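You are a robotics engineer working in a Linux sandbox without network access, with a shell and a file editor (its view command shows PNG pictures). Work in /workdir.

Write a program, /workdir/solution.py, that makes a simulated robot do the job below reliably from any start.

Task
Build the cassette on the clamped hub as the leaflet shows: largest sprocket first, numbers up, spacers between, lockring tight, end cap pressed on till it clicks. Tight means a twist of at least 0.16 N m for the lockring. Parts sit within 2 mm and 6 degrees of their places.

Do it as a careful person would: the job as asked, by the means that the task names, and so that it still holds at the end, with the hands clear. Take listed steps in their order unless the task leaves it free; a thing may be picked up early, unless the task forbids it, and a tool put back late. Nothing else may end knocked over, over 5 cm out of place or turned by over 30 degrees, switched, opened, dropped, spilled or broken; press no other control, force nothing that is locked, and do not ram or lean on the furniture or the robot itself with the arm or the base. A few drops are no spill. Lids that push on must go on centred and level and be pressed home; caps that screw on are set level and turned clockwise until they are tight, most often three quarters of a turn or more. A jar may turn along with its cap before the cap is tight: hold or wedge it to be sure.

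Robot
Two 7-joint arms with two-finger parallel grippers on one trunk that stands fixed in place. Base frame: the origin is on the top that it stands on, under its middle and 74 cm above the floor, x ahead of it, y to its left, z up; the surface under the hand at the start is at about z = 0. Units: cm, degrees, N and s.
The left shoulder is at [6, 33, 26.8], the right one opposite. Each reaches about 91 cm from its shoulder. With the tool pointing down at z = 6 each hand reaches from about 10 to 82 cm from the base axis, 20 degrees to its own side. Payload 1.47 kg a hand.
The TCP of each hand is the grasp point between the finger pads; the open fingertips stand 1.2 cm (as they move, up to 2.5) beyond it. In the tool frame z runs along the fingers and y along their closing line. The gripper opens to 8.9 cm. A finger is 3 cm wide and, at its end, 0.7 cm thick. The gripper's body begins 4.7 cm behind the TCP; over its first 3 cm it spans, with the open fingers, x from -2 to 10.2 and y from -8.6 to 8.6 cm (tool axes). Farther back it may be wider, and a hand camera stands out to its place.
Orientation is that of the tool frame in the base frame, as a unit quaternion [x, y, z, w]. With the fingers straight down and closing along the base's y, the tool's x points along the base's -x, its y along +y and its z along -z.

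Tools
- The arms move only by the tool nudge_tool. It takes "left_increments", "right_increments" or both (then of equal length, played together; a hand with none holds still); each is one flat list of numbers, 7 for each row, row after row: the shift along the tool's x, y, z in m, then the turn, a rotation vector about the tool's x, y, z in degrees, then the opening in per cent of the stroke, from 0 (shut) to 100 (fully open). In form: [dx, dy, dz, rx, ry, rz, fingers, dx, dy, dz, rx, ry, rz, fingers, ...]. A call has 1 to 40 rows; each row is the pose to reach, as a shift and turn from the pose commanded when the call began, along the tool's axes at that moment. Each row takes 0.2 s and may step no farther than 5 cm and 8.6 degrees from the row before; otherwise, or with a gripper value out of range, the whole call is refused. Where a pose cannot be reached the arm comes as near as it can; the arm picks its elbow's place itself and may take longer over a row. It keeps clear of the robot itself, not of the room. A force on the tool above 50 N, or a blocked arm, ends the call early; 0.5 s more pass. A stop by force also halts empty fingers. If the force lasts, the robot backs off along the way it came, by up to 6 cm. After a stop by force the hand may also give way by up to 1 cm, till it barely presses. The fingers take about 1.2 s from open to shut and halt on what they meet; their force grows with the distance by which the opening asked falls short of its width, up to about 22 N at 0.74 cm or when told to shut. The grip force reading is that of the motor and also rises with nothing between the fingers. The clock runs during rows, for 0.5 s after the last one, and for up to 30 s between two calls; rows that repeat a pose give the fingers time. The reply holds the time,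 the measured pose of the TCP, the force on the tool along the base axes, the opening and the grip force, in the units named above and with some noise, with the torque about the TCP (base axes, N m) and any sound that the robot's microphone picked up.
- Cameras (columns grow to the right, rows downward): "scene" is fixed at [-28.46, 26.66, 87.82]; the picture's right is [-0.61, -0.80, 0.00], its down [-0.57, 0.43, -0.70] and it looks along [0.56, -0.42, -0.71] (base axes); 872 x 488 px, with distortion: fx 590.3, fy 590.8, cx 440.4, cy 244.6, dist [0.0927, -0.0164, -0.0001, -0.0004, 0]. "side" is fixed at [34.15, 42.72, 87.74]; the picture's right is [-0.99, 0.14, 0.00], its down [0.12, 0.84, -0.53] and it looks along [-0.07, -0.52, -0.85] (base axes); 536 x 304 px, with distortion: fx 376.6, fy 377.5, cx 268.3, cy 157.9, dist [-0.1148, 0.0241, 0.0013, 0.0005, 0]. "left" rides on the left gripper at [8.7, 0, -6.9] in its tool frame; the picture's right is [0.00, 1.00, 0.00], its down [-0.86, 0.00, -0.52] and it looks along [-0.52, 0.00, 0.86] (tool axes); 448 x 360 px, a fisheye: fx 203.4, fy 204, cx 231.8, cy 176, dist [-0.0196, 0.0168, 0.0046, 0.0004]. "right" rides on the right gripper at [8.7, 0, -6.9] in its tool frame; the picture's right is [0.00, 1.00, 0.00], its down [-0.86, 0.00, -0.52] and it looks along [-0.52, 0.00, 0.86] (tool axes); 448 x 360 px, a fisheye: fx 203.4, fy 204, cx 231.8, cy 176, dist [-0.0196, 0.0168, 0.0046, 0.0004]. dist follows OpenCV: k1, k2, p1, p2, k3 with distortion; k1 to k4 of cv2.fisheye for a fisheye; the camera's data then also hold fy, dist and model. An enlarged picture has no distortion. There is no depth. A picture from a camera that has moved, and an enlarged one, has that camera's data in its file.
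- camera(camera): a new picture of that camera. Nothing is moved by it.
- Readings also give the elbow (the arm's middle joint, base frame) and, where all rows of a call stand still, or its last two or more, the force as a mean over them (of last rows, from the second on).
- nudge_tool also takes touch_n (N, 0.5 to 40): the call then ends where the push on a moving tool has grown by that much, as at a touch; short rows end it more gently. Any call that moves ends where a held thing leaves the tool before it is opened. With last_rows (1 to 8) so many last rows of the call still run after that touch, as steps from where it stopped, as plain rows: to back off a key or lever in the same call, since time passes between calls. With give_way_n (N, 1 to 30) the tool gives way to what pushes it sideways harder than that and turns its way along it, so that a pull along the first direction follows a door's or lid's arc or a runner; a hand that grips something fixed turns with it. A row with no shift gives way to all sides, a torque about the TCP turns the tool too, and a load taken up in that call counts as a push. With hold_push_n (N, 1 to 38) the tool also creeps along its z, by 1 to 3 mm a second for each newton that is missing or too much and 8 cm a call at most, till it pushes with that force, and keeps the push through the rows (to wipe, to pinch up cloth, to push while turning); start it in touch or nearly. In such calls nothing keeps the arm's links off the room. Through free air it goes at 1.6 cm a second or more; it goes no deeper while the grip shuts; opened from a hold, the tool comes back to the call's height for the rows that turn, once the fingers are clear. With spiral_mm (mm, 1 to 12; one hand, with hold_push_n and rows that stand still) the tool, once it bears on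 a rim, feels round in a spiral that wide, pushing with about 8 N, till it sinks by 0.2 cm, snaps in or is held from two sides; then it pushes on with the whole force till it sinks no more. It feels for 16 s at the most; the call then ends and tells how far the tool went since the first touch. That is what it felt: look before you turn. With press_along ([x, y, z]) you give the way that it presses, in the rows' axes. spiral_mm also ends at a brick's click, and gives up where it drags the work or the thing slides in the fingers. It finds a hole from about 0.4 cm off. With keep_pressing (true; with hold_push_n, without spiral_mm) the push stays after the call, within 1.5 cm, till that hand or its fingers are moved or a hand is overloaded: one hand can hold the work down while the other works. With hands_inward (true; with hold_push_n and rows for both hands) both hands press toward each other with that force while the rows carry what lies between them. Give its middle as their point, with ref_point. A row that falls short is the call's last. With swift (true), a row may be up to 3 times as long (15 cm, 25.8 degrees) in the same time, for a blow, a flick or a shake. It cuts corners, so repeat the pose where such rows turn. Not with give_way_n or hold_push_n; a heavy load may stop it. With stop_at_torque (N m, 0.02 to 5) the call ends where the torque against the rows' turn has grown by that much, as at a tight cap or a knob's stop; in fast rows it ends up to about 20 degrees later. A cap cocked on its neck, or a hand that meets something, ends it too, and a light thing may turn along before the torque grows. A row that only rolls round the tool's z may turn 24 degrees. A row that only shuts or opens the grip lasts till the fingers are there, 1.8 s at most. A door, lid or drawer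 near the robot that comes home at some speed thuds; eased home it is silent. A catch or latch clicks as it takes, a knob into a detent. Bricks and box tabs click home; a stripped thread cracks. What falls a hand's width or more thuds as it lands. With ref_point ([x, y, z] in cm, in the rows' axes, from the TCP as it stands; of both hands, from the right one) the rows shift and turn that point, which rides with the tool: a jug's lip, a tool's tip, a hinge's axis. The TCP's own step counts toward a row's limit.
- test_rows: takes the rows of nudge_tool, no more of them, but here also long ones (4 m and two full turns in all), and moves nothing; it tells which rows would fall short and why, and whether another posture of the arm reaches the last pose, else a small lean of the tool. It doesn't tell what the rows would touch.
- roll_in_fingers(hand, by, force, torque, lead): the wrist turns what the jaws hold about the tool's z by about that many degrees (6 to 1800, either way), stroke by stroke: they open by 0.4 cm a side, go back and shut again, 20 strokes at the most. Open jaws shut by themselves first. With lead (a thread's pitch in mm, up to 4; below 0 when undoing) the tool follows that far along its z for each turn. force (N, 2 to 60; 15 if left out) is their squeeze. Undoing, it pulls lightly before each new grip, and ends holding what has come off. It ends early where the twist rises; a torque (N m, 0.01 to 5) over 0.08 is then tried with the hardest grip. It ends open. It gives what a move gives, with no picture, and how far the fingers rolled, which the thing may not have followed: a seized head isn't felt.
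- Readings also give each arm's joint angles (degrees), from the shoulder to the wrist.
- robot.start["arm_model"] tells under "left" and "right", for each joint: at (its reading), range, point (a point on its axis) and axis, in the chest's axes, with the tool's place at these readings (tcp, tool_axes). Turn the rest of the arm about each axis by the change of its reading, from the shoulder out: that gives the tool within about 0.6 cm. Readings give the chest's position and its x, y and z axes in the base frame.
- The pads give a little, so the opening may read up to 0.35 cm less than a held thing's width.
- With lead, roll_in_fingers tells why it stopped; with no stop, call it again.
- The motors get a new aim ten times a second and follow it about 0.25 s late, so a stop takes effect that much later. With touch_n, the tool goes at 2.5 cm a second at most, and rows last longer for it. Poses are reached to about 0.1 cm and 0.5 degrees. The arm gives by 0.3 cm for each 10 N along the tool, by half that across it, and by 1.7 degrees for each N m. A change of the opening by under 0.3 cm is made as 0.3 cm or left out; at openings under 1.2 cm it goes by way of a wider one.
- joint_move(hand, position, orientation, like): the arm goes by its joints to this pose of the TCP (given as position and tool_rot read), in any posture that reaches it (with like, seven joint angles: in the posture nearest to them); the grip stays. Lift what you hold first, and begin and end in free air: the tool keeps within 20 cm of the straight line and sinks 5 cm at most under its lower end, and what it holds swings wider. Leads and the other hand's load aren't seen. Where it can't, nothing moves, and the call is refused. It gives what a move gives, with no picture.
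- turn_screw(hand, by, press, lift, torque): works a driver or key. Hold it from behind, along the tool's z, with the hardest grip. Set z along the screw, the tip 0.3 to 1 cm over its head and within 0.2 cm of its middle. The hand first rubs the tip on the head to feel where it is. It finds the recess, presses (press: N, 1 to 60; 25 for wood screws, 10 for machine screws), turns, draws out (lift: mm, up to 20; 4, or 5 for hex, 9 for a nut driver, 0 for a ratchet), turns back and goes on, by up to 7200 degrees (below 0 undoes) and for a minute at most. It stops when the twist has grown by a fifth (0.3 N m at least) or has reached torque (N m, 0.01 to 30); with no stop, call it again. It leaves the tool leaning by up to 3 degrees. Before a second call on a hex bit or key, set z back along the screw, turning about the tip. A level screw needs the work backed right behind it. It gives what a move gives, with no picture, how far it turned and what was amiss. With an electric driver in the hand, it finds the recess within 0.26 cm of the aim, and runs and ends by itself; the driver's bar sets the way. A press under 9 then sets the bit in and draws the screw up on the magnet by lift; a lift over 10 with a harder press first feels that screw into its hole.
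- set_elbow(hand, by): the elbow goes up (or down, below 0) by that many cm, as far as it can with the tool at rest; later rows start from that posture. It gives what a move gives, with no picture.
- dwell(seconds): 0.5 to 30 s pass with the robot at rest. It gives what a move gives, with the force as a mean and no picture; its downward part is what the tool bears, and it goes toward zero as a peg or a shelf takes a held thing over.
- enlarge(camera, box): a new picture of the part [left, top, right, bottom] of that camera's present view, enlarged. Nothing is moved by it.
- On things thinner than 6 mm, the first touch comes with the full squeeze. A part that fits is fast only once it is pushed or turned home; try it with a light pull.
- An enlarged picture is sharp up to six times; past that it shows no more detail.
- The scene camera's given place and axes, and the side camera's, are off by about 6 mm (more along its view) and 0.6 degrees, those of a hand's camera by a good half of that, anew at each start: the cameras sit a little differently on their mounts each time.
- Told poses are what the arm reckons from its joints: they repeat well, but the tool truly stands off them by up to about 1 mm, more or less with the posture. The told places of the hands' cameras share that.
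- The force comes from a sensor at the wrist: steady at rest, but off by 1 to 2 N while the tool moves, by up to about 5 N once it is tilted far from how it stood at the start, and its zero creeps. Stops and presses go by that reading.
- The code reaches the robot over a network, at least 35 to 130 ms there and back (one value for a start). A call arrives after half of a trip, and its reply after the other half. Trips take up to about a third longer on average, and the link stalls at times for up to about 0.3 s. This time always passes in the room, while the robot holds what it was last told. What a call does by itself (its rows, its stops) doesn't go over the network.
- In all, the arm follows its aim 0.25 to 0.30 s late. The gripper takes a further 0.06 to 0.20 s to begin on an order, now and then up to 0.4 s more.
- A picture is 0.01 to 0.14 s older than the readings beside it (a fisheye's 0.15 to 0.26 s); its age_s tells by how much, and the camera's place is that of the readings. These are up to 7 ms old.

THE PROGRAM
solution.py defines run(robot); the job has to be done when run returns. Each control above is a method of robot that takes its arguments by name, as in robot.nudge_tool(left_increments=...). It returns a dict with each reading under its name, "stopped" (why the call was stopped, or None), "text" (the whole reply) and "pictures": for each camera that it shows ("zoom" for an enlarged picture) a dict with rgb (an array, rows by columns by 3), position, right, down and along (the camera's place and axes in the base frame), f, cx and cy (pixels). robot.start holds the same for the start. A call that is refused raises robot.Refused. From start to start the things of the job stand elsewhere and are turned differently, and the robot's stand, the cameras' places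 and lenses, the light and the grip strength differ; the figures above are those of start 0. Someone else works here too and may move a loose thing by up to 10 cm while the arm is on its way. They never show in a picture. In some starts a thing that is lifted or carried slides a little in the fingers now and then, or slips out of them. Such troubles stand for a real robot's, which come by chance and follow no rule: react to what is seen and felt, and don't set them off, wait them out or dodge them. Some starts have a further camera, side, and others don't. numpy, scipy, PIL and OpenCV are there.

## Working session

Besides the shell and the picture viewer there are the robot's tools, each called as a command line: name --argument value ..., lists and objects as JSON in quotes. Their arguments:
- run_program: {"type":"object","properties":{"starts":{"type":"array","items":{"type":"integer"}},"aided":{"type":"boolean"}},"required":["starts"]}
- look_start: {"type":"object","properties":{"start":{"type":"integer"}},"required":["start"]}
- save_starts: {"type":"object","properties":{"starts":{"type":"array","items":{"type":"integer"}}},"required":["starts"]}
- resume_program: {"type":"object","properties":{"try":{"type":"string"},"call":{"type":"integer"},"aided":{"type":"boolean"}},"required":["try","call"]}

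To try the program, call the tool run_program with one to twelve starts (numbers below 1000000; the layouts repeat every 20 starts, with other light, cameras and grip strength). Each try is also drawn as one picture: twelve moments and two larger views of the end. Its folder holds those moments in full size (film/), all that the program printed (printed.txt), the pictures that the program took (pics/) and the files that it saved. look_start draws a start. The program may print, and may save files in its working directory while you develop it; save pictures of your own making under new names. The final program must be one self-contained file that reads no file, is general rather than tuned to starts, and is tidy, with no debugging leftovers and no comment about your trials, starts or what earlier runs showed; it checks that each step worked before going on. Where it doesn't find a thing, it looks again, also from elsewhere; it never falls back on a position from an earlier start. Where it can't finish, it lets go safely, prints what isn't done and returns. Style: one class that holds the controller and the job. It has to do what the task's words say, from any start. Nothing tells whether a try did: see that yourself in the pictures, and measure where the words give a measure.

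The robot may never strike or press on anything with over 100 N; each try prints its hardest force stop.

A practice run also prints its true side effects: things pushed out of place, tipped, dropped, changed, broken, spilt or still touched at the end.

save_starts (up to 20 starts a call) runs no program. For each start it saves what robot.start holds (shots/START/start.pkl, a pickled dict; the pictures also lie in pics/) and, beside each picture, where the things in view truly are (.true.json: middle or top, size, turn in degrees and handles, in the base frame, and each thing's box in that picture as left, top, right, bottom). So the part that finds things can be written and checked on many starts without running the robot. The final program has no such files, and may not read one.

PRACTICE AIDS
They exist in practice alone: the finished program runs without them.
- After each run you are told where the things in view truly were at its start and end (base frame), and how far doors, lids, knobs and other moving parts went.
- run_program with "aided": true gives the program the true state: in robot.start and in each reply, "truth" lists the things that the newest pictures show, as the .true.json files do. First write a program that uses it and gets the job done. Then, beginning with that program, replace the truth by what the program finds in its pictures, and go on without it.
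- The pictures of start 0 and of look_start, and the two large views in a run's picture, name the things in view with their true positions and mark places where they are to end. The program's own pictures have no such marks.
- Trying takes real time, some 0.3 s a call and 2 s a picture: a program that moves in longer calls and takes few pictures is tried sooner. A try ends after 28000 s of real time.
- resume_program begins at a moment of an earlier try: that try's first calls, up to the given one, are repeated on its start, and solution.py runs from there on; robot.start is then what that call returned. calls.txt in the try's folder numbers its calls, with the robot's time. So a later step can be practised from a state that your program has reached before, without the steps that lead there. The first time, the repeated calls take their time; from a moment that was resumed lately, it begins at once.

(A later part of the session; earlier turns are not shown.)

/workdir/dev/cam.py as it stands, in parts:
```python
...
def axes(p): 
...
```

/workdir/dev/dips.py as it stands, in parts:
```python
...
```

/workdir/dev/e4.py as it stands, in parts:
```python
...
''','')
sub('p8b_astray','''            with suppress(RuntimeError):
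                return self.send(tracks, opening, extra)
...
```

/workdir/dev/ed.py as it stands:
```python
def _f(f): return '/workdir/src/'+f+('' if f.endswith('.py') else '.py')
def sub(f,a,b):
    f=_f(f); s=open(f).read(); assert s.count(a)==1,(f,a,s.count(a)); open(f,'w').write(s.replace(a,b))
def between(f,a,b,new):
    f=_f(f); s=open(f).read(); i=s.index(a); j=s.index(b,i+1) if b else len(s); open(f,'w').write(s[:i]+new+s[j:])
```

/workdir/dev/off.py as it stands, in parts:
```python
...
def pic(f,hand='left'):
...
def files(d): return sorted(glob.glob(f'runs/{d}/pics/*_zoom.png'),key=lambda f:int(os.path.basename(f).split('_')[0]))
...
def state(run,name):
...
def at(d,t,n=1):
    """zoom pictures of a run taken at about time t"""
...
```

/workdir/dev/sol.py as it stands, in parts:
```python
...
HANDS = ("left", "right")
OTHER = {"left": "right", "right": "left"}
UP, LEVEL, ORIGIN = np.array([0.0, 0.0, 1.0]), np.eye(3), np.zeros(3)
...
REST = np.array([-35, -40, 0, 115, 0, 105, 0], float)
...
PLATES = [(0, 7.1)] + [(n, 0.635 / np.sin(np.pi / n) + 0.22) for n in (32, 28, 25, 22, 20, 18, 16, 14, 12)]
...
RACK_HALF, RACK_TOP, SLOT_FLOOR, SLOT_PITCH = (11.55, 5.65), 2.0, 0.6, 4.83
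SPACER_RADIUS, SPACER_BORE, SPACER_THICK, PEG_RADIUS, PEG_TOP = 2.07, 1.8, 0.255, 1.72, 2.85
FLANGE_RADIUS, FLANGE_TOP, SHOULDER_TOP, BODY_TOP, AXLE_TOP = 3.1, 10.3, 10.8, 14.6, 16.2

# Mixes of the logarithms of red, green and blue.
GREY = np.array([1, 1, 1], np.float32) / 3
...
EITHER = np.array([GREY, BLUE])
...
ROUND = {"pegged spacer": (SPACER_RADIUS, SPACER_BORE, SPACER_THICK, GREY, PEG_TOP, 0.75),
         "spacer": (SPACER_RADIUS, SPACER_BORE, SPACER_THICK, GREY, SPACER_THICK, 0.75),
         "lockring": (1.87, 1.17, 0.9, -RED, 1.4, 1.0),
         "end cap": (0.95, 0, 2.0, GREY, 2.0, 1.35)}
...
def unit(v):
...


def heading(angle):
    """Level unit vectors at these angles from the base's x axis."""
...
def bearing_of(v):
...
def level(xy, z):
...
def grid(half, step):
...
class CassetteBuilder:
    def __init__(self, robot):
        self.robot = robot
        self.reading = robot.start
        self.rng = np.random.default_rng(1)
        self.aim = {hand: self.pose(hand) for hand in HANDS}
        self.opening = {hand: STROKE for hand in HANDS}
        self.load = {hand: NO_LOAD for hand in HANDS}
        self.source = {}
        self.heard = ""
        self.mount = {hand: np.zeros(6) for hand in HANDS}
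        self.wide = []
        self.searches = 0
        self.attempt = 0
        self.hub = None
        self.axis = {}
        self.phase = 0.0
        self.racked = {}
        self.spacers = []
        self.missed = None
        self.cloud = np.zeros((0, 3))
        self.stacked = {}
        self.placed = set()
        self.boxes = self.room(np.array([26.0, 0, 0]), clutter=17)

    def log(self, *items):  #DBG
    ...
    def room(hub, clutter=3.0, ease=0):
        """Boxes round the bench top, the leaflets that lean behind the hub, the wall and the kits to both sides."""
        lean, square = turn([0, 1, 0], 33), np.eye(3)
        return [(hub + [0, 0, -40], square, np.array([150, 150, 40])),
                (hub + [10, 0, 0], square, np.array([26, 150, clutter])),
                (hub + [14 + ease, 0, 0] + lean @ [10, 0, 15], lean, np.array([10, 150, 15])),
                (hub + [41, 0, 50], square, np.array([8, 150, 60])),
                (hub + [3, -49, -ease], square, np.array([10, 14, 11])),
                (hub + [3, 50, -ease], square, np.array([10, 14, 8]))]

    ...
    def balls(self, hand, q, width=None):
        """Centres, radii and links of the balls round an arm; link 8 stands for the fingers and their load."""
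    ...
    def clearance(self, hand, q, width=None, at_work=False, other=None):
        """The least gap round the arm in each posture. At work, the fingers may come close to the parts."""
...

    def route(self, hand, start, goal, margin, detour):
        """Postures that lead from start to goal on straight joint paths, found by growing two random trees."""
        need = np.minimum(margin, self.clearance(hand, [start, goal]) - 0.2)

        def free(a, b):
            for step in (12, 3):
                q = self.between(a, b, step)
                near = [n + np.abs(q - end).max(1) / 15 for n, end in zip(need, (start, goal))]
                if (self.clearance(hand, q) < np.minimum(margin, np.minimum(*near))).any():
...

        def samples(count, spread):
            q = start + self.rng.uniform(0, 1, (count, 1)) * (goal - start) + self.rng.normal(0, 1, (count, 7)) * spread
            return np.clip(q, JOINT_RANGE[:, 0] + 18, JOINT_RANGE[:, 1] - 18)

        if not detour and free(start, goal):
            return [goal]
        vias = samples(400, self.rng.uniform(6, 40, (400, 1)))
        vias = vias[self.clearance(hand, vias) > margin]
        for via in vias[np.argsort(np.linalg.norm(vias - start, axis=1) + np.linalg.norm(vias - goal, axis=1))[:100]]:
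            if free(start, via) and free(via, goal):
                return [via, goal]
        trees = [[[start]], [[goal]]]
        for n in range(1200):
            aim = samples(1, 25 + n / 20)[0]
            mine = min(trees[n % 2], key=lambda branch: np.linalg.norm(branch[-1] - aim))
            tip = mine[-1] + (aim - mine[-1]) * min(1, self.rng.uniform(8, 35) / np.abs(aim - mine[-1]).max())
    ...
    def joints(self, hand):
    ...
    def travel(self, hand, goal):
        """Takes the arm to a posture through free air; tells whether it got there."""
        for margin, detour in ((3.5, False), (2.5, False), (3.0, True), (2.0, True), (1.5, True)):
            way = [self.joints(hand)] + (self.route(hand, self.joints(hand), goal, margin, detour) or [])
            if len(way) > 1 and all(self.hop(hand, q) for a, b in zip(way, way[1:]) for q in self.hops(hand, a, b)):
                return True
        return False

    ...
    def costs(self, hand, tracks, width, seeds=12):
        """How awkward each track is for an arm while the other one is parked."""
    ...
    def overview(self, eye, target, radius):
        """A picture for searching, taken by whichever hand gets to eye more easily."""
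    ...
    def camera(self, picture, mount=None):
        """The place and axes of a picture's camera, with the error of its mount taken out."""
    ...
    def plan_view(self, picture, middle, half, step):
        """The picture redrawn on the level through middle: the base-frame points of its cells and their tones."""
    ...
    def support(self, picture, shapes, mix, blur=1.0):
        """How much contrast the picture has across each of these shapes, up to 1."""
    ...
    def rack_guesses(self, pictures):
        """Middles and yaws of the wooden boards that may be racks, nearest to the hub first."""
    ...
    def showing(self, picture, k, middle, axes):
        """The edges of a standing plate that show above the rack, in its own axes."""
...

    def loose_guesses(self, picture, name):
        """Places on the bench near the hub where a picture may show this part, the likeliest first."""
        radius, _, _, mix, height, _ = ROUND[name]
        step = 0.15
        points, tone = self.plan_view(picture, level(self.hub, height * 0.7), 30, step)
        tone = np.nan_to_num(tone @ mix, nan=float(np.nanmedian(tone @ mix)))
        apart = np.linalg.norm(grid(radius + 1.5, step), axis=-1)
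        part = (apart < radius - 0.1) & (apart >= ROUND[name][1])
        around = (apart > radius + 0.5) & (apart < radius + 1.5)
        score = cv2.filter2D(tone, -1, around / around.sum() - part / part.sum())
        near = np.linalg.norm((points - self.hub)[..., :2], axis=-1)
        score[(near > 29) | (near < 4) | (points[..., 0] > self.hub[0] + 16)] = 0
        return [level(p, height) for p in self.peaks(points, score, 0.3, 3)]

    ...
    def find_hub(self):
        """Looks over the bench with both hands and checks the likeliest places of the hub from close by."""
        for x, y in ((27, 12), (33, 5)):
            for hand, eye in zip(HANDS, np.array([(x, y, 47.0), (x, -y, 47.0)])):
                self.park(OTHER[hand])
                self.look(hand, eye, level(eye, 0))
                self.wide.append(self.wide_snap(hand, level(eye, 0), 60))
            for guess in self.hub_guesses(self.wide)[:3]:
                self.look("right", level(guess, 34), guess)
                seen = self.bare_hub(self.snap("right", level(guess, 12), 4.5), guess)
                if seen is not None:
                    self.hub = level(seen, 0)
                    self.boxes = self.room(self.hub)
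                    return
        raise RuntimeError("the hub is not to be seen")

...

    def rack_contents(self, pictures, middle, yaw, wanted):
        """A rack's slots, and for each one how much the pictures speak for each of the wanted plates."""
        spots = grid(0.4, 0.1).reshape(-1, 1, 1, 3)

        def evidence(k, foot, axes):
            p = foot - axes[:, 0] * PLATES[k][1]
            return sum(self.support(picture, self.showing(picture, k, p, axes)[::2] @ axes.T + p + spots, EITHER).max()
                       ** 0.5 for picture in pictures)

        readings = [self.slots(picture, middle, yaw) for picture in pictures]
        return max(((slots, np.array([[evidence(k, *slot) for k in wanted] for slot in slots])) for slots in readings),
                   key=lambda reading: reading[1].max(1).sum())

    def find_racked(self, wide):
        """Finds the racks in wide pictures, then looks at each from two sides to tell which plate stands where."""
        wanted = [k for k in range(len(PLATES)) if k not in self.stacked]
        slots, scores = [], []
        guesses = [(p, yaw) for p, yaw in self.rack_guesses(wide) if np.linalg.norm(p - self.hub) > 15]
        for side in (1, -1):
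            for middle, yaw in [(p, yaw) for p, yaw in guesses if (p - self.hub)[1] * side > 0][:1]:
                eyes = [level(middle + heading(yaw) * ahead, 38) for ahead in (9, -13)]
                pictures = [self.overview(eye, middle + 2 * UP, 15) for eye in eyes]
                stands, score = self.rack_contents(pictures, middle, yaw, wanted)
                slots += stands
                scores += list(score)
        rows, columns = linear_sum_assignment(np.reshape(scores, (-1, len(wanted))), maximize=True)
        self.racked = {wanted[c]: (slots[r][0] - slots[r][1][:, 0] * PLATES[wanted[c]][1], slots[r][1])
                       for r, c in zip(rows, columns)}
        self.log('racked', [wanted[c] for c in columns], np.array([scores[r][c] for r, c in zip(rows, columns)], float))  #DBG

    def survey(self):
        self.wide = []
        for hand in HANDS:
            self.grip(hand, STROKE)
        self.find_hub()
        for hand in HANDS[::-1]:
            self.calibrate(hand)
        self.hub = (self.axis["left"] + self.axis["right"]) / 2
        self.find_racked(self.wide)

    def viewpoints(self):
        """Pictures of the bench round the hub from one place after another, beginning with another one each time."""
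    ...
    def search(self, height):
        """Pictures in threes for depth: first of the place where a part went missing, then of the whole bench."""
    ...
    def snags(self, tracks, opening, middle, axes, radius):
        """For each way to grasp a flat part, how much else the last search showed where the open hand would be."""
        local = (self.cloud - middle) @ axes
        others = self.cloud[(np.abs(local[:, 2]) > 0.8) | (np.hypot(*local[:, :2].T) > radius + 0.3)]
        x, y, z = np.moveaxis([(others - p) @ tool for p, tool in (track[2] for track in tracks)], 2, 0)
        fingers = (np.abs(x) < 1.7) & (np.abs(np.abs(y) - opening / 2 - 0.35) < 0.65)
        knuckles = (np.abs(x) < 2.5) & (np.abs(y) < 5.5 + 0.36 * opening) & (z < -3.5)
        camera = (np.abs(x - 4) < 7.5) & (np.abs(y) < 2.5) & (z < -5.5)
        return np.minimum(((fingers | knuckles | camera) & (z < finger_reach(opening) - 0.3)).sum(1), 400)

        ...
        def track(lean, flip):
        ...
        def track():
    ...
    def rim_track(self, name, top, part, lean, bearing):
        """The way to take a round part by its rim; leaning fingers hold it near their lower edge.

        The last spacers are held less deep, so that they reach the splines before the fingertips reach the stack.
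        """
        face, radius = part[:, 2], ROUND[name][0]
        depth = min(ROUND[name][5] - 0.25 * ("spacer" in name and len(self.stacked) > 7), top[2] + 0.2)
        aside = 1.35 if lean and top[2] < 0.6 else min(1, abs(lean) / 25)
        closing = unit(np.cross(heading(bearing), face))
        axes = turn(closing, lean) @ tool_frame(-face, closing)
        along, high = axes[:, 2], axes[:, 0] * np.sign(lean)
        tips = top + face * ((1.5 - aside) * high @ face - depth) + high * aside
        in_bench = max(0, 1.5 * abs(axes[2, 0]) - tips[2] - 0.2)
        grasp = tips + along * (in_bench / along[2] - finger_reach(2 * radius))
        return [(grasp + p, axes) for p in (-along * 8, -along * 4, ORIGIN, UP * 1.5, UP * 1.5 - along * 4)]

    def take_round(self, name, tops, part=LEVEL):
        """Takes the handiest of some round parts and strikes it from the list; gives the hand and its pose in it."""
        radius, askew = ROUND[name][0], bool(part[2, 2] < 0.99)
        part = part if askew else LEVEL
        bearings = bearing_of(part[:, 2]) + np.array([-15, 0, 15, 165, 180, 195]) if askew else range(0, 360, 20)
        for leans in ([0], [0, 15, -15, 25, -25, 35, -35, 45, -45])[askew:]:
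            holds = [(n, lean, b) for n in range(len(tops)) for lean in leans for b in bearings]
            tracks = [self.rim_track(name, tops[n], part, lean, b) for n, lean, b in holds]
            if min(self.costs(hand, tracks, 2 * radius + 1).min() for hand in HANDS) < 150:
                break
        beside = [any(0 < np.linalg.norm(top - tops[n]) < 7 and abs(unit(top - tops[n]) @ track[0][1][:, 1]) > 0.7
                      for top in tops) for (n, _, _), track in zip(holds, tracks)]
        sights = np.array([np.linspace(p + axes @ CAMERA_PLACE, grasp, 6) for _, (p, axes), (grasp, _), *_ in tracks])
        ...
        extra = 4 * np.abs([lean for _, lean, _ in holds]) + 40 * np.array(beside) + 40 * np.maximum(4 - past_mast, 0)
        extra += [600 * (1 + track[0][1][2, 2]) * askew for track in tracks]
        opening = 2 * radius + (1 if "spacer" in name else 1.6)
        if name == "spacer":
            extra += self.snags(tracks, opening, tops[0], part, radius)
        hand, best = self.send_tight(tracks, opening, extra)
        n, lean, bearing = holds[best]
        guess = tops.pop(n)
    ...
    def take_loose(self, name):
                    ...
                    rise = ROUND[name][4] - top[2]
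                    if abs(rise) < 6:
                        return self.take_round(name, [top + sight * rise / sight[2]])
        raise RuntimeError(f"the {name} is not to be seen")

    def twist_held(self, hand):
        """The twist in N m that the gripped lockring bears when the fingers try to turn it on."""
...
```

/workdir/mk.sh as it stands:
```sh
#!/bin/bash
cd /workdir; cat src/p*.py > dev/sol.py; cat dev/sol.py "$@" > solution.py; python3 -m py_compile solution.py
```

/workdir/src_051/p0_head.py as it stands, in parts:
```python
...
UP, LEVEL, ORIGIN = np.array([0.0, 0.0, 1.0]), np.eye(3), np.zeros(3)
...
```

View /workdir/v/b.png

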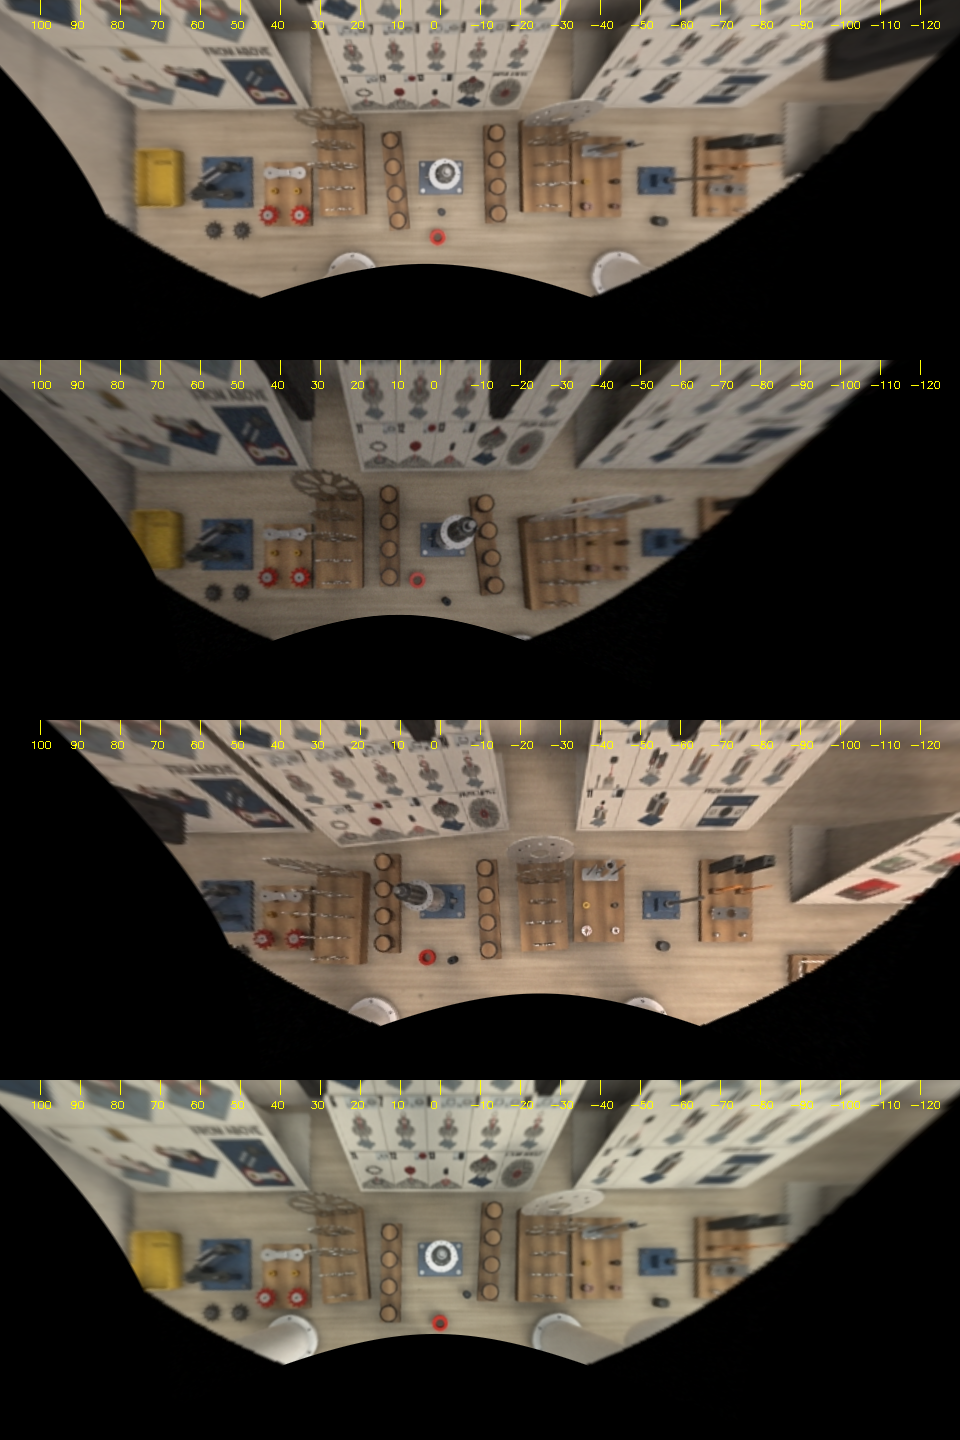

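```bash
cd /workdir && python3 dev/dips.py 036 043 045 047 | cut -c1-150 | grep -E '201|202|203|204|208|235|239|240|242|244|276|277|285|287'; for d in 036_start201 036_start202 036_start203 036_start204 036_start208 043_start235 043_start239 043_start240 043_start242; do echo $d; grep -E '\] rack |not in its' runs/$d/log.txt | awk '{printf "%s ", $0}' | sed -E 's/TROUBLE ([a-z0-9]+)[^[]*/<\1>/g; s/, 2.0\]/]/g; s/rack //g' | cut -c1-420; echo; done
```

```text
036_start201 11 
036_start202 17 survey@17:12/22 survey@23:8/43
036_start203 37 
036_start204 8 
036_start208 40 spacer@482:10/43
043_start235 8 
043_start239 43 survey@16:13/22 survey@22:9/43 end ca@1315:13/23
043_start240 10 
043_start242 45 survey@22:8/43
045_start244 11 32-too@466:13/46
045_start246 11 32-too@287:14/43
047_start276 13 survey@15:10/21 survey@21:9/43
047_start277 37 survey@19:7/43 20-too@1145:16/43 20-too@1198:11/43
047_start285 44 survey@15:11/22 survey@20:7/43 spacer@913:9/43 spacer@1177:15/21
047_start287 66 32-too@223:13/43 spacer@1789:14/43
036_start201
[35] [29.94, 34.16] 2.62 0.5 [41] [30.55, 34.5] 2.66 0.48 [47] [28.7, -14.0] 3.45 0.45 [51] [31.11, -13.84] 3.83 0.5 [146] <32>[162] [36.63, 37.71] -19.35 0.11 [166] [33.47, 34.14] -35.8 0.12 [173] [30.51, -13.86] 3.56 0.5 [176] [31.1, -13.84] 3.82 0.53 [188] <32>[208] [30.16, 39.19] 1.96 0.58 [211] [30.68, 39.24] 2.04 0.59 [217] [30.5, -13.86] 3.6 0.52 [220] [31.12, -13.84] 3.73 0.52 [226] <32>[247] [30.17, 39.13] 2

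036_start202
[41] [29.94, 24.3] 2.34 0.45 [46] [30.49, 24.35] 2.34 0.45 [52] [27.75, -25.56] -5.26 0.05 [62] [22.99, -25.46] -3.22 0.06 [68] <spoke>[86] [29.98, 24.3] 2.25 0.48 [90] [30.51, 24.55] 2.3 0.48 [95] [28.0, -26.62] -18.2 0.53 [101] [28.53, -26.84] -18.13 0.5 [110] <spoke>[128] [29.87, 24.32] 2.41 0.5 [132] [30.39, 24.55] 2.34 0.48 [138] [28.43, -26.73] -18.38 0.41 [142] [28.57, -26.88] -18.07 0.47 [235] <32>[252] [9.08

036_start203
[39] [25.07, 20.82] 0.04 0.45 [46] [25.72, 20.78] 0.0 0.48 [51] [25.83, -28.91] 2.82 0.55 [55] [28.33, -28.79] 2.84 0.52 [830] <14>[854] [25.21, 20.81] -0.06 0.47 [859] [25.8, 20.98] 0.09 0.5 [863] [27.83, -28.76] 3.14 0.55 [870] [28.48, -28.75] 3.09 0.61 [879] <14>[900] [25.21, 20.79] 0.08 0.48 [904] [25.84, 20.97] 0.12 0.5 [909] [27.81, -28.76] 3.09 0.56 [913] [27.84, -28.78] 3.05 0.62 [922] <14>[944] [25.21, 20.8]

036_start204
[41] [35.29, 41.03] 0.87 0.39 [47] [35.93, 41.05] 0.13 0.47 [52] [37.5, -8.28] -0.75 0.5 [56] [38.1, -8.26] -0.81 0.48 [80] <spoke>[98] [35.31, 41.1] -0.03 0.48 [102] [35.91, 41.04] 0.19 0.47 [108] [37.6, -8.3] -0.77 0.52 [112] [38.06, -8.29] -0.82 0.48 [120] <spoke>[137] [35.33, 41.01] -0.75 0.36 [140] [35.9, 41.24] 0.16 0.48 [145] [37.6, -8.28] -0.74 0.52 [149] [38.08, -8.3] -0.78 0.5 [157] <spoke>[177] [35.32, 41.

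036_start208
[36] [25.28, 25.0] 4.67 0.5 [42] [25.85, 25.32] 4.69 0.47 [47] [25.86, -23.27] 1.04 0.47 [59] [25.88, -23.3] 1.2 0.48 [629] <20>[650] [25.26, 25.13] 4.64 0.48 [653] [25.85, 25.16] 4.68 0.5 [658] [11.74, -18.26] 12.39 0.44 [676] [12.15, -18.08] 12.05 0.44 [693] <20>[712] [25.25, 25.1] 4.65 0.52 [715] [25.85, 25.16] 4.63 0.5 [720] [11.73, -18.3] 12.43 0.41 [728] [12.12, -17.91] 13.17 0.48 [740] <20>[763] [25.36, 25.11]

043_start235
[43] [32.41, 35.21] 1.75 0.44 [43] [33.07, 35.24] 1.76 0.45 [52] [31.38, -14.17] 1.28 0.42 [52] [33.72, -14.1] 1.27 0.52 [81] <spoke>[101] [32.93, 35.46] 1.82 0.42 [101] [33.04, 35.45] 1.81 0.47 [111] [33.18, -14.12] 1.32 0.38 [111] [33.71, -14.22] 1.49 0.48 [120] <spoke>[143] [32.48, 35.48] 1.84 0.41 [143] [33.06, 35.26] 1.87 0.48 [152] [33.16, -14.12] 1.32 0.41 [152] [33.71, -14.09] 1.34 0.48 [162] <spoke>[184] [32

043_start239
[46] [33.11, 20.84] 0.41 0.42 [46] [33.69, 21.01] 0.38 0.48 [58] [33.63, -29.32] -13.37 0.08 [58] [33.52, -29.72] -7.87 0.06 [67] <spoke>[91] [33.13, 20.95] 0.34 0.47 [91] [33.78, 21.09] 0.52 0.48 [101] [31.28, -28.11] -17.6 0.48 [101] [34.16, -29.15] -17.54 0.44 [109] <spoke>[132] [33.16, 21.12] 0.39 0.5 [132] [33.76, 20.88] 0.51 0.47 [142] [33.51, -28.82] -17.6 0.53 [142] [34.18, -29.06] -17.57 0.47 [154] <spoke>[1

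043_start240
[38] [27.41, 15.86] 0.36 0.39 [38] [28.05, 15.63] 0.42 0.47 [52] [25.48, -34.0] 0.1 0.5 [52] [25.69, -34.01] -0.32 0.5 [133] <32>[160] [24.98, -34.0] 0.24 0.53 [160] [25.69, -34.01] -0.27 0.53 [186] [27.43, 15.71] 0.38 0.42 [186] [28.02, 15.62] 0.47 0.45 [200] [24.96, -34.01] 0.19 0.5 [200] [25.67, -33.99] -0.29 0.53 [212] <32>[236] [27.43, 15.68] 0.52 0.42 [236] [28.01, 15.67] 0.51 0.47 [250] [24.96, -34.02] 0.27 0.

043_start242
[47] [29.8, 24.08] 2.44 0.45 [47] [30.43, 24.12] 2.42 0.47 [64] [27.3, -23.71] 2.66 0.06 [64] [24.43, -23.93] -0.37 0.08 [71] <spoke>[97] [29.83, 24.06] 2.48 0.42 [97] [30.38, 24.13] 2.4 0.47 [108] [27.88, -26.98] -18.62 0.53 [108] [28.51, -27.21] -18.6 0.48 [119] <spoke>[143] [29.84, 24.15] 2.4 0.44 [143] [30.42, 24.22] 2.46 0.45 [153] [27.92, -27.01] -18.73 0.5 [153] [28.54, -27.15] -18.7 0.56 [164] <spoke>[190] [2
```

```bash
cd /workdir/dev && cat > e3.py <<'EOF'
from ed import *
# room
sub('p2_init','''"""Boxes round the bench top, the leaflets that lean behind the hub, the wall and the kits to both sides."""''',
 '''"""Boxes round the bench top, the leaflets that lean behind the hub, the kits to both sides and the walls."""''')
sub('p2_init','''                (hub + [41, 0, 50], square, np.array([8, 150, 60])),
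                (hub + [3, -49, -ease], square, np.array([10, 14, 11])),
                (hub + [3, 50, -ease], square, np.array([10, 14, 8]))]''','''                (hub + [3, -60, -ease], square, np.array([10, 25, 11])),
                (hub + [3, 56, -ease], square, np.array([10, 20, 8])),
                (hub + [83, 0, 0], square, np.array([50, 150, 150])),
                (hub + [0, 125, 0], square, np.array([150, 50, 150])),
                (hub + [0, -135, 0], square, np.array([150, 50, 150])),
                (hub + [0, 0, 135], square, np.array([150, 150, 50]))]''')
sub('p2_init','self.boxes = self.room(np.array([26.0, 0, 0]), clutter=17)','self.boxes = self.room(np.array([26.0, -14, 0]), clutter=TALLEST)')
sub('p2_init','        self.racked = {}\n','        self.racks = {}\n        self.racked = {}\n')
sub('p0_head','FLANGE_TOP, SHOULDER_TOP, BODY_TOP, AXLE_TOP = 3.1, 10.3, 10.8, 14.6, 16.2\n','FLANGE_TOP, SHOULDER_TOP, BODY_TOP, AXLE_TOP = 3.1, 10.3, 10.8, 14.6, 16.2\nTALLEST = 17\n') if 'AXLE_TOP = 3.1' in open('/workdir/src/p0_head.py').read() else sub('p0b_parts','FLANGE_TOP, SHOULDER_TOP, BODY_TOP, AXLE_TOP = 3.1, 10.3, 10.8, 14.6, 16.2\n','FLANGE_TOP, SHOULDER_TOP, BODY_TOP, AXLE_TOP = 3.1, 10.3, 10.8, 14.6, 16.2\nTALLEST = 17\n')
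sub('p8_survey','                    self.boxes = self.room(self.hub)\n','                    self.boxes = self.room(self.hub, clutter=TALLEST)\n')
sub('p8_survey','        self.find_racked(self.wide)\n','        self.find_racked(self.wide)\n        self.boxes = self.room(self.hub)\n')
# route
between('p3_arm','    def route(self','        def samples(count','''    def lowest(self, hand, q):
        """The height of the lowest point of forearm, hand and load in each posture."""
        centres, radii, link = self.balls(hand, q)
        return (centres[:, link >= 4, 2] - radii[link >= 4]).min(1)

    def route(self, hand, start, goal, margin, floor, detour):
        """Postures that lead from start to goal on straight joint paths, found by growing two random trees.

        The arm keeps a margin from everything and stays above the floor, as far as the two ends allow.
        """
        ends = np.array([start, goal])
        gaps, heights = self.clearance(hand, ends) - 0.2, self.lowest(hand, ends) - 0.8

        def free(a, b):
            for step in (12, 3):
                q = self.between(a, b, step)
                apart = np.abs(q[:, None] - ends).max(2)
                if (self.lowest(hand, q) < np.minimum(floor, (heights + apart / 8).min(1))).any():
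                    return False
                if (self.clearance(hand, q) < np.minimum(margin, (gaps + apart / 15).min(1))).any():
                    return False
            return True

''')
sub('p3_arm','vias = vias[self.clearance(hand, vias) > margin]','vias = vias[(self.clearance(hand, vias) > margin) & (self.lowest(hand, vias) > min(floor, heights.max()))]')
sub('p4_move','''        for margin, detour in ((3.5, False), (2.5, False), (3.0, True), (2.0, True), (1.5, True)):
            way = [self.joints(hand)] + (self.route(hand, self.joints(hand), goal, margin, detour) or [])
''','''        for margin, floor, detour in ((3.5, TALLEST, False), (2.5, TALLEST, False), (2.0, TALLEST, True),
                                      (2.5, 0, False), (2.0, 0, True), (1.5, 0, True)):
            way = [self.joints(hand)] + (self.route(hand, self.joints(hand), goal, margin, floor, detour) or [])
            if len(way) != 2 or margin < 3.5: self.log('route', hand, margin, floor, len(way))  #DBG
''')
# racks
between('p8_survey','    def rack_contents(','        rows, columns = linear','''    def rack_contents(self, middle, yaw, wanted):
        """Looks at a rack from two sides; gives its slots and how much speaks for each wanted plate in each slot."""
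        pictures = [self.overview(level(middle + heading(yaw) * ahead, 38), middle + 2 * UP, 15) for ahead in (9, -13)]
        spots = grid(0.4, 0.1).reshape(-1, 1, 1, 3)

        def evidence(k, foot, axes):
            p = foot - axes[:, 0] * PLATES[k][1]
            return sum(self.support(picture, self.showing(picture, k, p, axes)[::2] @ axes.T + p + spots, EITHER).max()
                       ** 0.5 for picture in pictures)

        readings = [self.slots(picture, middle, yaw) for picture in pictures]
        readings += [[(foot - 0.7 * axes[:, 2], axes) for foot, axes in slots] for slots in readings]
        scores = [np.array([[evidence(k, *slot) for k in wanted] for slot in slots]) for slots in readings]
        self.log('contents', np.array([score.max(1).sum() for score in scores]))  #DBG
        return max(((slots, score, score.max(1).sum()) for slots, score in zip(readings, scores)), key=share_of)

    def find_racked(self, wide):
        """Tells which plate stands where, in racks that are where wide pictures show them or where they last were."""
        wanted = [k for k in range(len(PLATES)) if k not in self.stacked]
        slots, scores = [], []
        guesses = [(p, yaw) for p, yaw in self.rack_guesses(wide) if np.linalg.norm(p - self.hub) > 15]
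        for side in (1, -1):
            places = [(p, yaw) for p, yaw in guesses if (p - self.hub)[1] * side > 0][:1]
            if side in self.racks and not any(np.linalg.norm(p - self.racks[side][0]) < 2 for p, _ in places):
                places.append(self.racks[side])
            if places:
                stands, score, _ = max((self.rack_contents(*place, wanted) for place in places), key=share_of)
                self.racks[side] = level(stands[2][0], RACK_TOP), bearing_of(-stands[2][1][:, 2])
                slots += stands
                scores += list(score)
''')
# round parts
sub('pa_ring','aside = 1.35 if lean and top[2] < 0.6 else min(1, abs(lean) / 25)','aside = 1.35 if lean and "spacer" in name else min(1, abs(lean) / 25)')
sub('pa_ring','45, -45])[askew:]:','45, -45])[askew or self.attempt > 1:]:')
sub('pa_ring','''        extra += [600 * (1 + track[0][1][2, 2]) * askew for track in tracks]
''','''        grazing = np.maximum(unit(sights[:, -1] - sights[:, 0])[:, 2] + 0.5, 0)
        extra += 600 * (grazing + np.array([1 + track[0][1][2, 2] for track in tracks]) * askew)
''')
sub('pa_ring','''        if name == "spacer":
            extra += self.snags''','''        if name != "pegged spacer":
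            extra += self.snags''')
sub('pa_ring','''                    if abs(rise) < 6:
                        return self.take_round(name, [top + sight * rise / sight[2]])
''','''                    if abs(rise) < 6:
                        top = top + sight * rise / sight[2]
                        self.cloud = self.clutter(picture, top)
                        return self.take_round(name, [top])
''')
sub('p7_find','''    def loose_guesses(''','''    def clutter(self, picture, top):
        """Points round top and level with it, at which a picture shows something other than the bare bench."""
        points, tone = self.plan_view(picture, top, 4.5, 0.08)
        unlike = (tone - np.nanmedian(self.plan_view(picture, top, 9, 0.3)[1], (0, 1))) @ EITHER.T / (0.7, 0.25)
        return points[np.linalg.norm(unlike, axis=2) > 1]

    def loose_guesses(''')
sub('p8b_astray','how much else the last search showed where the open hand would be.','how much else was last seen where the open hand would be.')
sub('p8b_astray','For each way to grasp a flat part,','For each way to grasp a part,')
EOF
python3 e3.py; cd ..; ./mk.sh; cat dev/off.py | head -40
```

```text
import sys,glob,json,pickle,time,os; sys.path.insert(0,'/workdir/dev'); sys.path.insert(0,'/workdir'); os.chdir('/workdir')
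os.system('cat src/p*.py > dev/sol.py')
from sol import *
from true import TRUE
from mont import mont
np.set_printoptions(precision=2,suppress=True,linewidth=200)
class Fake:
    class Refused(Exception): pass
    def __init__(s,n): s.start=pickle.load(open(f'shots/{n%20}/start.pkl','rb'))
def ctl(n=0):
    c=CassetteBuilder(Fake(n)); c.log=lambda *a: print(*[np.round(i,2) if isinstance(i,(float,np.ndarray)) else i for i in a]); return c
def pic(f,hand='left'):
    j=json.load(open(f[:-4]+'.json')); j['rgb']=cv2.imread(f)[:,:,::-1].copy(); p=CassetteBuilder.develop(hand,j); p['rgb']=j['rgb']; p['file']=f; return p
def files(d): return sorted(glob.glob(f'runs/{d}/pics/*_zoom.png'),key=lambda f:int(os.path.basename(f).split('_')[0]))
def draw(c,p,shapes,k=2,col=(0,255,0)):
    im=cv2.resize(p['rgb'][:,:,::-1],None,fx=k,fy=k,interpolation=cv2.INTER_CUBIC)
    for s in shapes:
        for a,b in (c.project(p,s)+.5)*k-.5:
            if np.isfinite([a,b]).all() and np.abs([a,b]).max()<1e4:
                a,b=a*.75+b*.25,a*.25+b*.75; cv2.line(im,tuple(int(v*16) for v in a),tuple(int(v*16) for v in b),col,1,cv2.LINE_AA,4)
    return im
def state(run,name):
    s=pickle.load(open(f'runs/{run}/{name}.pkl','rb')); c=ctl(0); c.robot.start=s.pop('first'); c.__dict__.update(s); c.reading=s['last']; return c
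def why(c,hand,track,width,n=150):
    for m,(p,ax) in enumerate(track):
        q=c.rng.uniform([-120, -70, -120, 40, -170, 0, -170], [120, 90, 120, 170, 170, 150, 170],(n,7))
        q,ok=c.inverse(hand,p,ax,q,50); q=q[ok]
        q=q[np.minimum(q - JOINT_RANGE[:, 0], JOINT_RANGE[:, 1] - q).min(1)>13] if len(q) else q
        if not len(q): print('  ',m,'no ik'); continue
        g=c.clearance(hand,q,width,m>0,REST); b=g.argmax(); ce,r,link=c.balls(hand,q[b],width); k=(link>=2)&((link<8)|(m==0))
        bx=[]
        for middle,axes,half in c.boxes:
            out=np.abs((ce[0,k]-middle)@axes)-half; bx.append((np.linalg.norm(np.maximum(out,0),axis=1)+np.minimum(out.max(1),0)-r[k]).min())
        print('  ',m,len(q),g[b].round(1),q[b].round(),'col',drum_gap(ce[:,link>=3],r[link>=3],COLUMNS).round(1),'drums',drum_gap(ce[:,k],r[k],c.drums()).round(1),'box',np.round(bx,1))

def at(d,t,n=1):
    """zoom pictures of a run taken at about time t"""
    T=[float(l.split()[1]) for l in open(f'runs/{d}/calls.txt') if 'enlarge' in l]; F=files(d)
    return [f for f,x in zip(F,T) if t-1.0<x<t+1.0]
```

```bash
cd /workdir && cat > dev/t_route.py <<'EOF'
from off import *
import re,ast,collections
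stat=collections.Counter(); T=[]
for run in ['052_start289','052_start292','052_start297','052_start299','052_start293','052_start296']:
    c=state(run,'left20'); c.racks={}; c.log=lambda *a:None
    L=open(f'runs/{run}/log.txt').read().split('\n')
    q={}; grp=[]; pairs=[]; step=''
    for l in L:
        m=re.match(r'\[(\d+)\] jm (\w+) (\[.*?\]) (\[.*?\])',l)
        if m and (not grp or grp[0][0]==m[2]): grp.append((m[2],np.array(ast.literal_eval(m[4]))))
        else:
            if grp:
                h=grp[0][0]
                if h in q: pairs.append((step,h,q[h],grp[-1][1]))
                q[h]=grp[-1][1]; grp=[]
            if m: grp.append((m[2],np.array(ast.literal_eval(m[4]))))
            if ' STEP ' in l: step=l.split('STEP ')[1]
    c.racked={}; c.stacked={0:0}
    for step,h,a,b in pairs[:90]:
        c.boxes=c.room(c.hub,clutter=TALLEST if step=='survey' else 3)
        c.opening={'left':5,'right':5}; c.reading=dict(c.reading); c.reading[OTHER[h]+'_joint angles']=REST
        if c.clearance(h,[a,b]).min()<0.2: stat['end blocked '+step[:6]]+=1; continue
        t=time.time()
        for mg,fl,dt in ((3.5,17,0),(2.5,17,0),(2,17,1),(2.5,0,0),(2,0,1)):
            w=c.route(h,a,b,mg,fl,dt)
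            if w: break
        T.append(time.time()-t); stat[(mg,fl,len(w or []))]+=1
print(stat,np.mean(T),np.max(T))
EOF
python3 dev/t_route.py; cat > dev/t_cl.py <<'EOF'
from off import *
import re,ast
ims=[]
for d in sorted(glob.glob('runs/052_*'))[:12]:
    run=d[5:]
    try: c=state(run,'left3')
    except: continue
    for name in ('lockring','end cap'):
        m=re.search(r'\[(\d+)\] glide (\w+).*\n\[\d+\] loose '+name+r' \[\((\[.*?\])',open(d+'/log.txt').read())
        if not m: continue
        t=int(re.search(r'\[(\d+)\] loose '+name,open(d+'/log.txt').read())[1])
        p=pic(at(run,t-.3)[0],m[2]); top=np.array(ast.literal_eval(m[3])); s=top-c.camera(p)[0]; top=top+s*(ROUND[name][4]-top[2])/s[2]
        cl=c.clutter(p,top); pts,tone=c.plan_view(p,top,4.5,0.08); im=np.clip(np.exp(np.nan_to_num(tone))-10,0,255).astype('u1')[...,::-1].copy()
        mk=im.copy(); ij=np.round((cl-pts[0,0])[:,:2]/.08).astype(int); mk[ij[:,0],ij[:,1]]=(0,255,0)
        ims.append(np.hstack([im,mk]))
while len(ims)%6: ims.append(ims[0]*0)
cv2.imwrite('v/b.png',np.vstack([np.hstack(ims[i:i+6]) for i in range(0,len(ims),6)]))
EOF
python3 dev/t_cl.py
```

```text
Counter({(3.5, 17, 1): 381, (3.5, 17, 2): 153, 'end blocked 12-too': 4, (3.5, 17, 3): 1, (3.5, 17, 4): 1}) 0.015309127409066727 0.8246088027954102
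```

View /workdir/v/b.png

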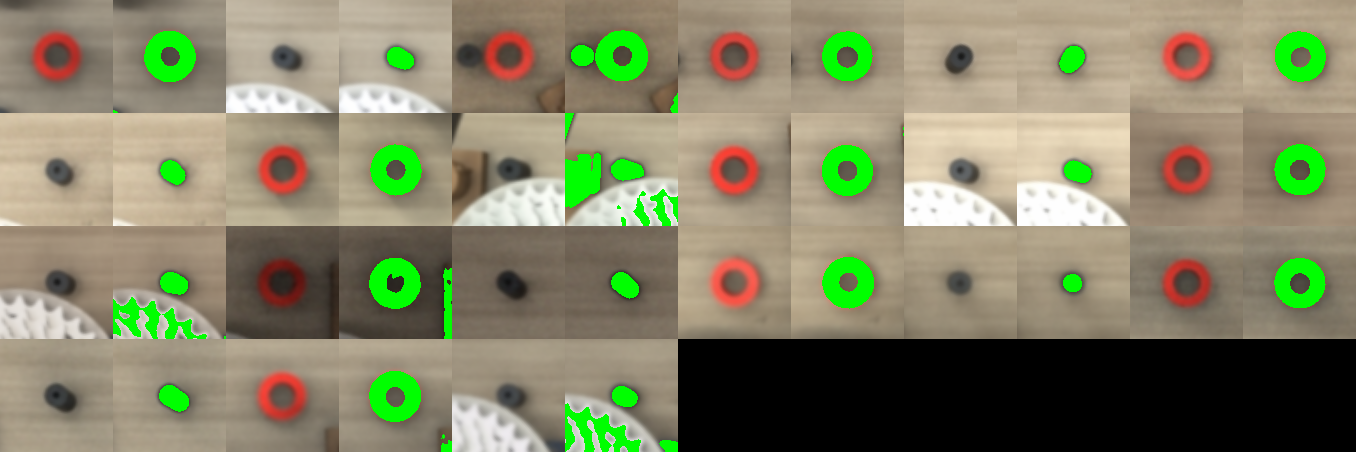

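```bash
cd /workdir && cat > dev/t_ch.py <<'EOF'
from off import *
import re,ast
class Stop(Exception): pass
for d in sorted(glob.glob('runs/052_*'))[:12]:
    run=d[5:]
    try: c=state(run,'left2')
    except: continue
    log=open(d+'/log.txt').read(); c.boxes=c.room(c.hub); c.attempt=0
    for name in ('lockring','end cap'):
        m=re.search(r'\[(\d+)\] glide (\w+).*\n\[\d+\] loose '+name+r' \[\((\[.*?\])',log)
        if not m: continue
        t=int(re.search(r'\[(\d+)\] loose '+name,log)[1])
        p=pic(at(run,t-.3)[0],m[2]); top=np.array(ast.literal_eval(m[3])); s=top-c.camera(p)[0]; top=top+s*(ROUND[name][4]-top[2])/s[2]
        c.cloud=c.clutter(p,top)
        def st(tracks,opening,extra):
            sn=c.snags(tracks,opening,top,LEVEL,ROUND[name][0]); out=[]
            for h in HANDS:
                k=c.costs(h,tracks,opening); i=np.argmin(k+extra); ax=tracks[i][2][1]
                out.append(f"{h[0]} cost {k[i]:.0f}+{extra[i]:.0f} snag {sn[i]} lean {np.degrees(np.arccos(-ax[2,2])):.0f} b {bearing_of(ax[:,0]):.0f}")
            print(run[-3:],name[:4],(top-c.hub)[:2].round(1),' | '.join(out),'was',re.search('take '+name+r' (\S+ \S+ \S+)',log)[1]); raise Stop
        c.send_tight=st
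        try: c.take_round(name,[top])
        except Stop: pass
EOF
python3 dev/t_ch.py
```

```text
288 lock [-15.3   3.4] l cost 149+0 snag 0 lean 0 b 80 | r cost 144+0 snag 0 lean 0 b 60 was right 0 60
288 end  [-10.4  -1.2] l cost 126+60 snag 0 lean 15 b -140 | r cost 107+104 snag 4 lean 25 b -40 was left -15 220
289 lock [-11.3   0.1] l cost 44+147 snag 7 lean 35 b 40 | r cost 98+66 snag 6 lean 15 b -140 was right -25 180
290 lock [-14.3   1.1] l cost 46+0 snag 0 lean 0 b -140 | r cost 46+0 snag 0 lean 0 b -140 was left 0 220
290 end  [-14.1  -4.3] l cost 17+0 snag 0 lean 0 b -120 | r cost 17+0 snag 0 lean 0 b -120 was left 0 240
291 lock [-16.4  -6.6] l cost 0+0 snag 0 lean 0 b 120 | r cost 0+0 snag 0 lean 0 b 80 was left 0 240
291 end  [-11.6   3. ] l cost 52+60 snag 0 lean 15 b -160 | r cost 45+60 snag 0 lean 15 b -160 was left -25 200
293 lock [-15.6   0.1] l cost 155+0 snag 0 lean 0 b -60 | r cost 144+60 snag 0 lean 15 b -40 was left 0 300
293 end  [-8.5 -6.6] l cost 27+519 snag 379 lean 35 b 0 | r cost 119+490 snag 310 lean 45 b 0 was left -35 180
294 lock [-15.4   3. ] l cost 8+0 snag 0 lean 0 b 120 | r cost 64+0 snag 0 lean 0 b -160 was right 0 180
294 end  [-8.9 -0.7] l cost 87+140 snag 0 lean 35 b 40 | r cost 26+180 snag 0 lean 45 b 20 was left -35 200
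295 lock [-14.8   0.8] l cost 140+0 snag 0 lean 0 b 100 | r cost 22+0 snag 0 lean 0 b -140 was right 0 140
295 end  [-8.6 -0.2] l cost 114+136 snag 3 lean 25 b 180 | r cost 104+136 snag 3 lean 25 b 180 was right -35 180
296 lock [-10.1   6.2] l cost 67+60 snag 0 lean 15 b 180 | r cost 70+60 snag 0 lean 15 b 120 was left -25 180
296 end  [-15.   -0.8] l cost 6+12 snag 12 lean 0 b 140 | r cost 84+0 snag 0 lean 0 b 60 was left 0 140
297 lock [-10.8   3.1] l cost 102+61 snag 0 lean 15 b 180 | r cost 7+133 snag 0 lean 25 b 160 was right -25 160
297 end  [-12.6  -4.6] l cost 95+0 snag 0 lean 0 b 160 | r cost 95+0 snag 0 lean 0 b 160 was right 0 160
298 lock [-13.6   3.3] l cost 168+0 snag 0 lean 0 b 100 | r cost 61+0 snag 0 lean 0 b 120 was right 0 120
298 end  [-14.2  -2.9] l cost 114+0 snag 0 lean 0 b -120 | r cost 25+0 snag 0 lean 0 b -120 was right 0 320
299 lock [-14.5   4.6] l cost 43+0 snag 0 lean 0 b 120 | r cost 7+0 snag 0 lean 0 b 120 was right 0 120
299 end  [-7.7  1.3] l cost 38+180 snag 0 lean 45 b 20 | r cost 119+140 snag 0 lean 35 b -40 was left -25 180
```

```bash
cd /workdir/dev && cat > e4.py <<'EOF'
from ed import *
sub('pa_ring','grazing = np.maximum(unit(sights[:, -1] - sights[:, 0])[:, 2] + 0.5, 0)','grazing = np.maximum(unit(sights[:, -1] - sights[:, 0])[:, 2] + 0.5, 0) * ("spacer" in name)')
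EOF
python3 e4.py; cd ..; ./mk.sh; cat > dev/t_rk.py <<'EOF'
from off import *
c=state('052_start297','left20'); c.racks={}; c.stacked={}
for wide_t,ts,stacked in ((None,None,None),): pass
F=at('052_start297',526,)+at('052_start297',522)
import re
T=[float(l.split()[1]) for l in open('runs/052_start297/calls.txt') if 'enlarge' in l]; FF=files('052_start297')
sel=[(f,t) for f,t in zip(FF,T) if 500<t<542]; print([t for f,t in sel])
P=[pic(f,'left') for f,t in sel]; it=iter(P[-4:]); c.overview=lambda *a: next(it)
c.stacked={0:0,1:0}; t=time.time(); c.find_racked(P[-7:-4]); print(time.time()-t,{k:v[0] for k,v in c.racked.items()},c.racks)
EOF
python3 dev/t_rk.py
```

```text
[511.5, 514.8, 517.9, 522.9, 526.3, 531.1, 541.2]
rack [28.76 25.16  2.  ] -1.81 0.48
rack [28.75 25.2   2.  ] -1.75 0.48
contents [6.75 6.72 7.24 7.24]
rack [ 25.53 -20.96   2.  ] -3.54 0.48
rack [ 26.3  -20.39   2.  ] -3.17 0.42
contents [6.81 7.31 7.2  6.11]
racked [8, 6, 3, 4, 9, 5, 7, 2] [1.49 1.42 1.44 1.46 1.58 1.37 1.47 1.27]
2.583695888519287 {8: array([19.55, 25.48,  3.65]), 6: array([24.4 , 25.34,  4.45]), 3: array([29.28, 25.19,  5.86]), 4: array([34.09, 25.04,  5.25]), 9: array([ 16.4 , -19.84,   3.27]), 5: array([ 21.28, -20.12,   4.88]), 7: array([ 26.08, -20.38,   4.07]), 2: array([ 30.98, -20.65,   6.49])} {1: (array([29.1 , 25.19,  2.  ]), np.float64(-1.7532264031647353)), -1: (array([ 25.95, -20.37,   2.  ]), np.float64(-3.1698955676055847))}
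```

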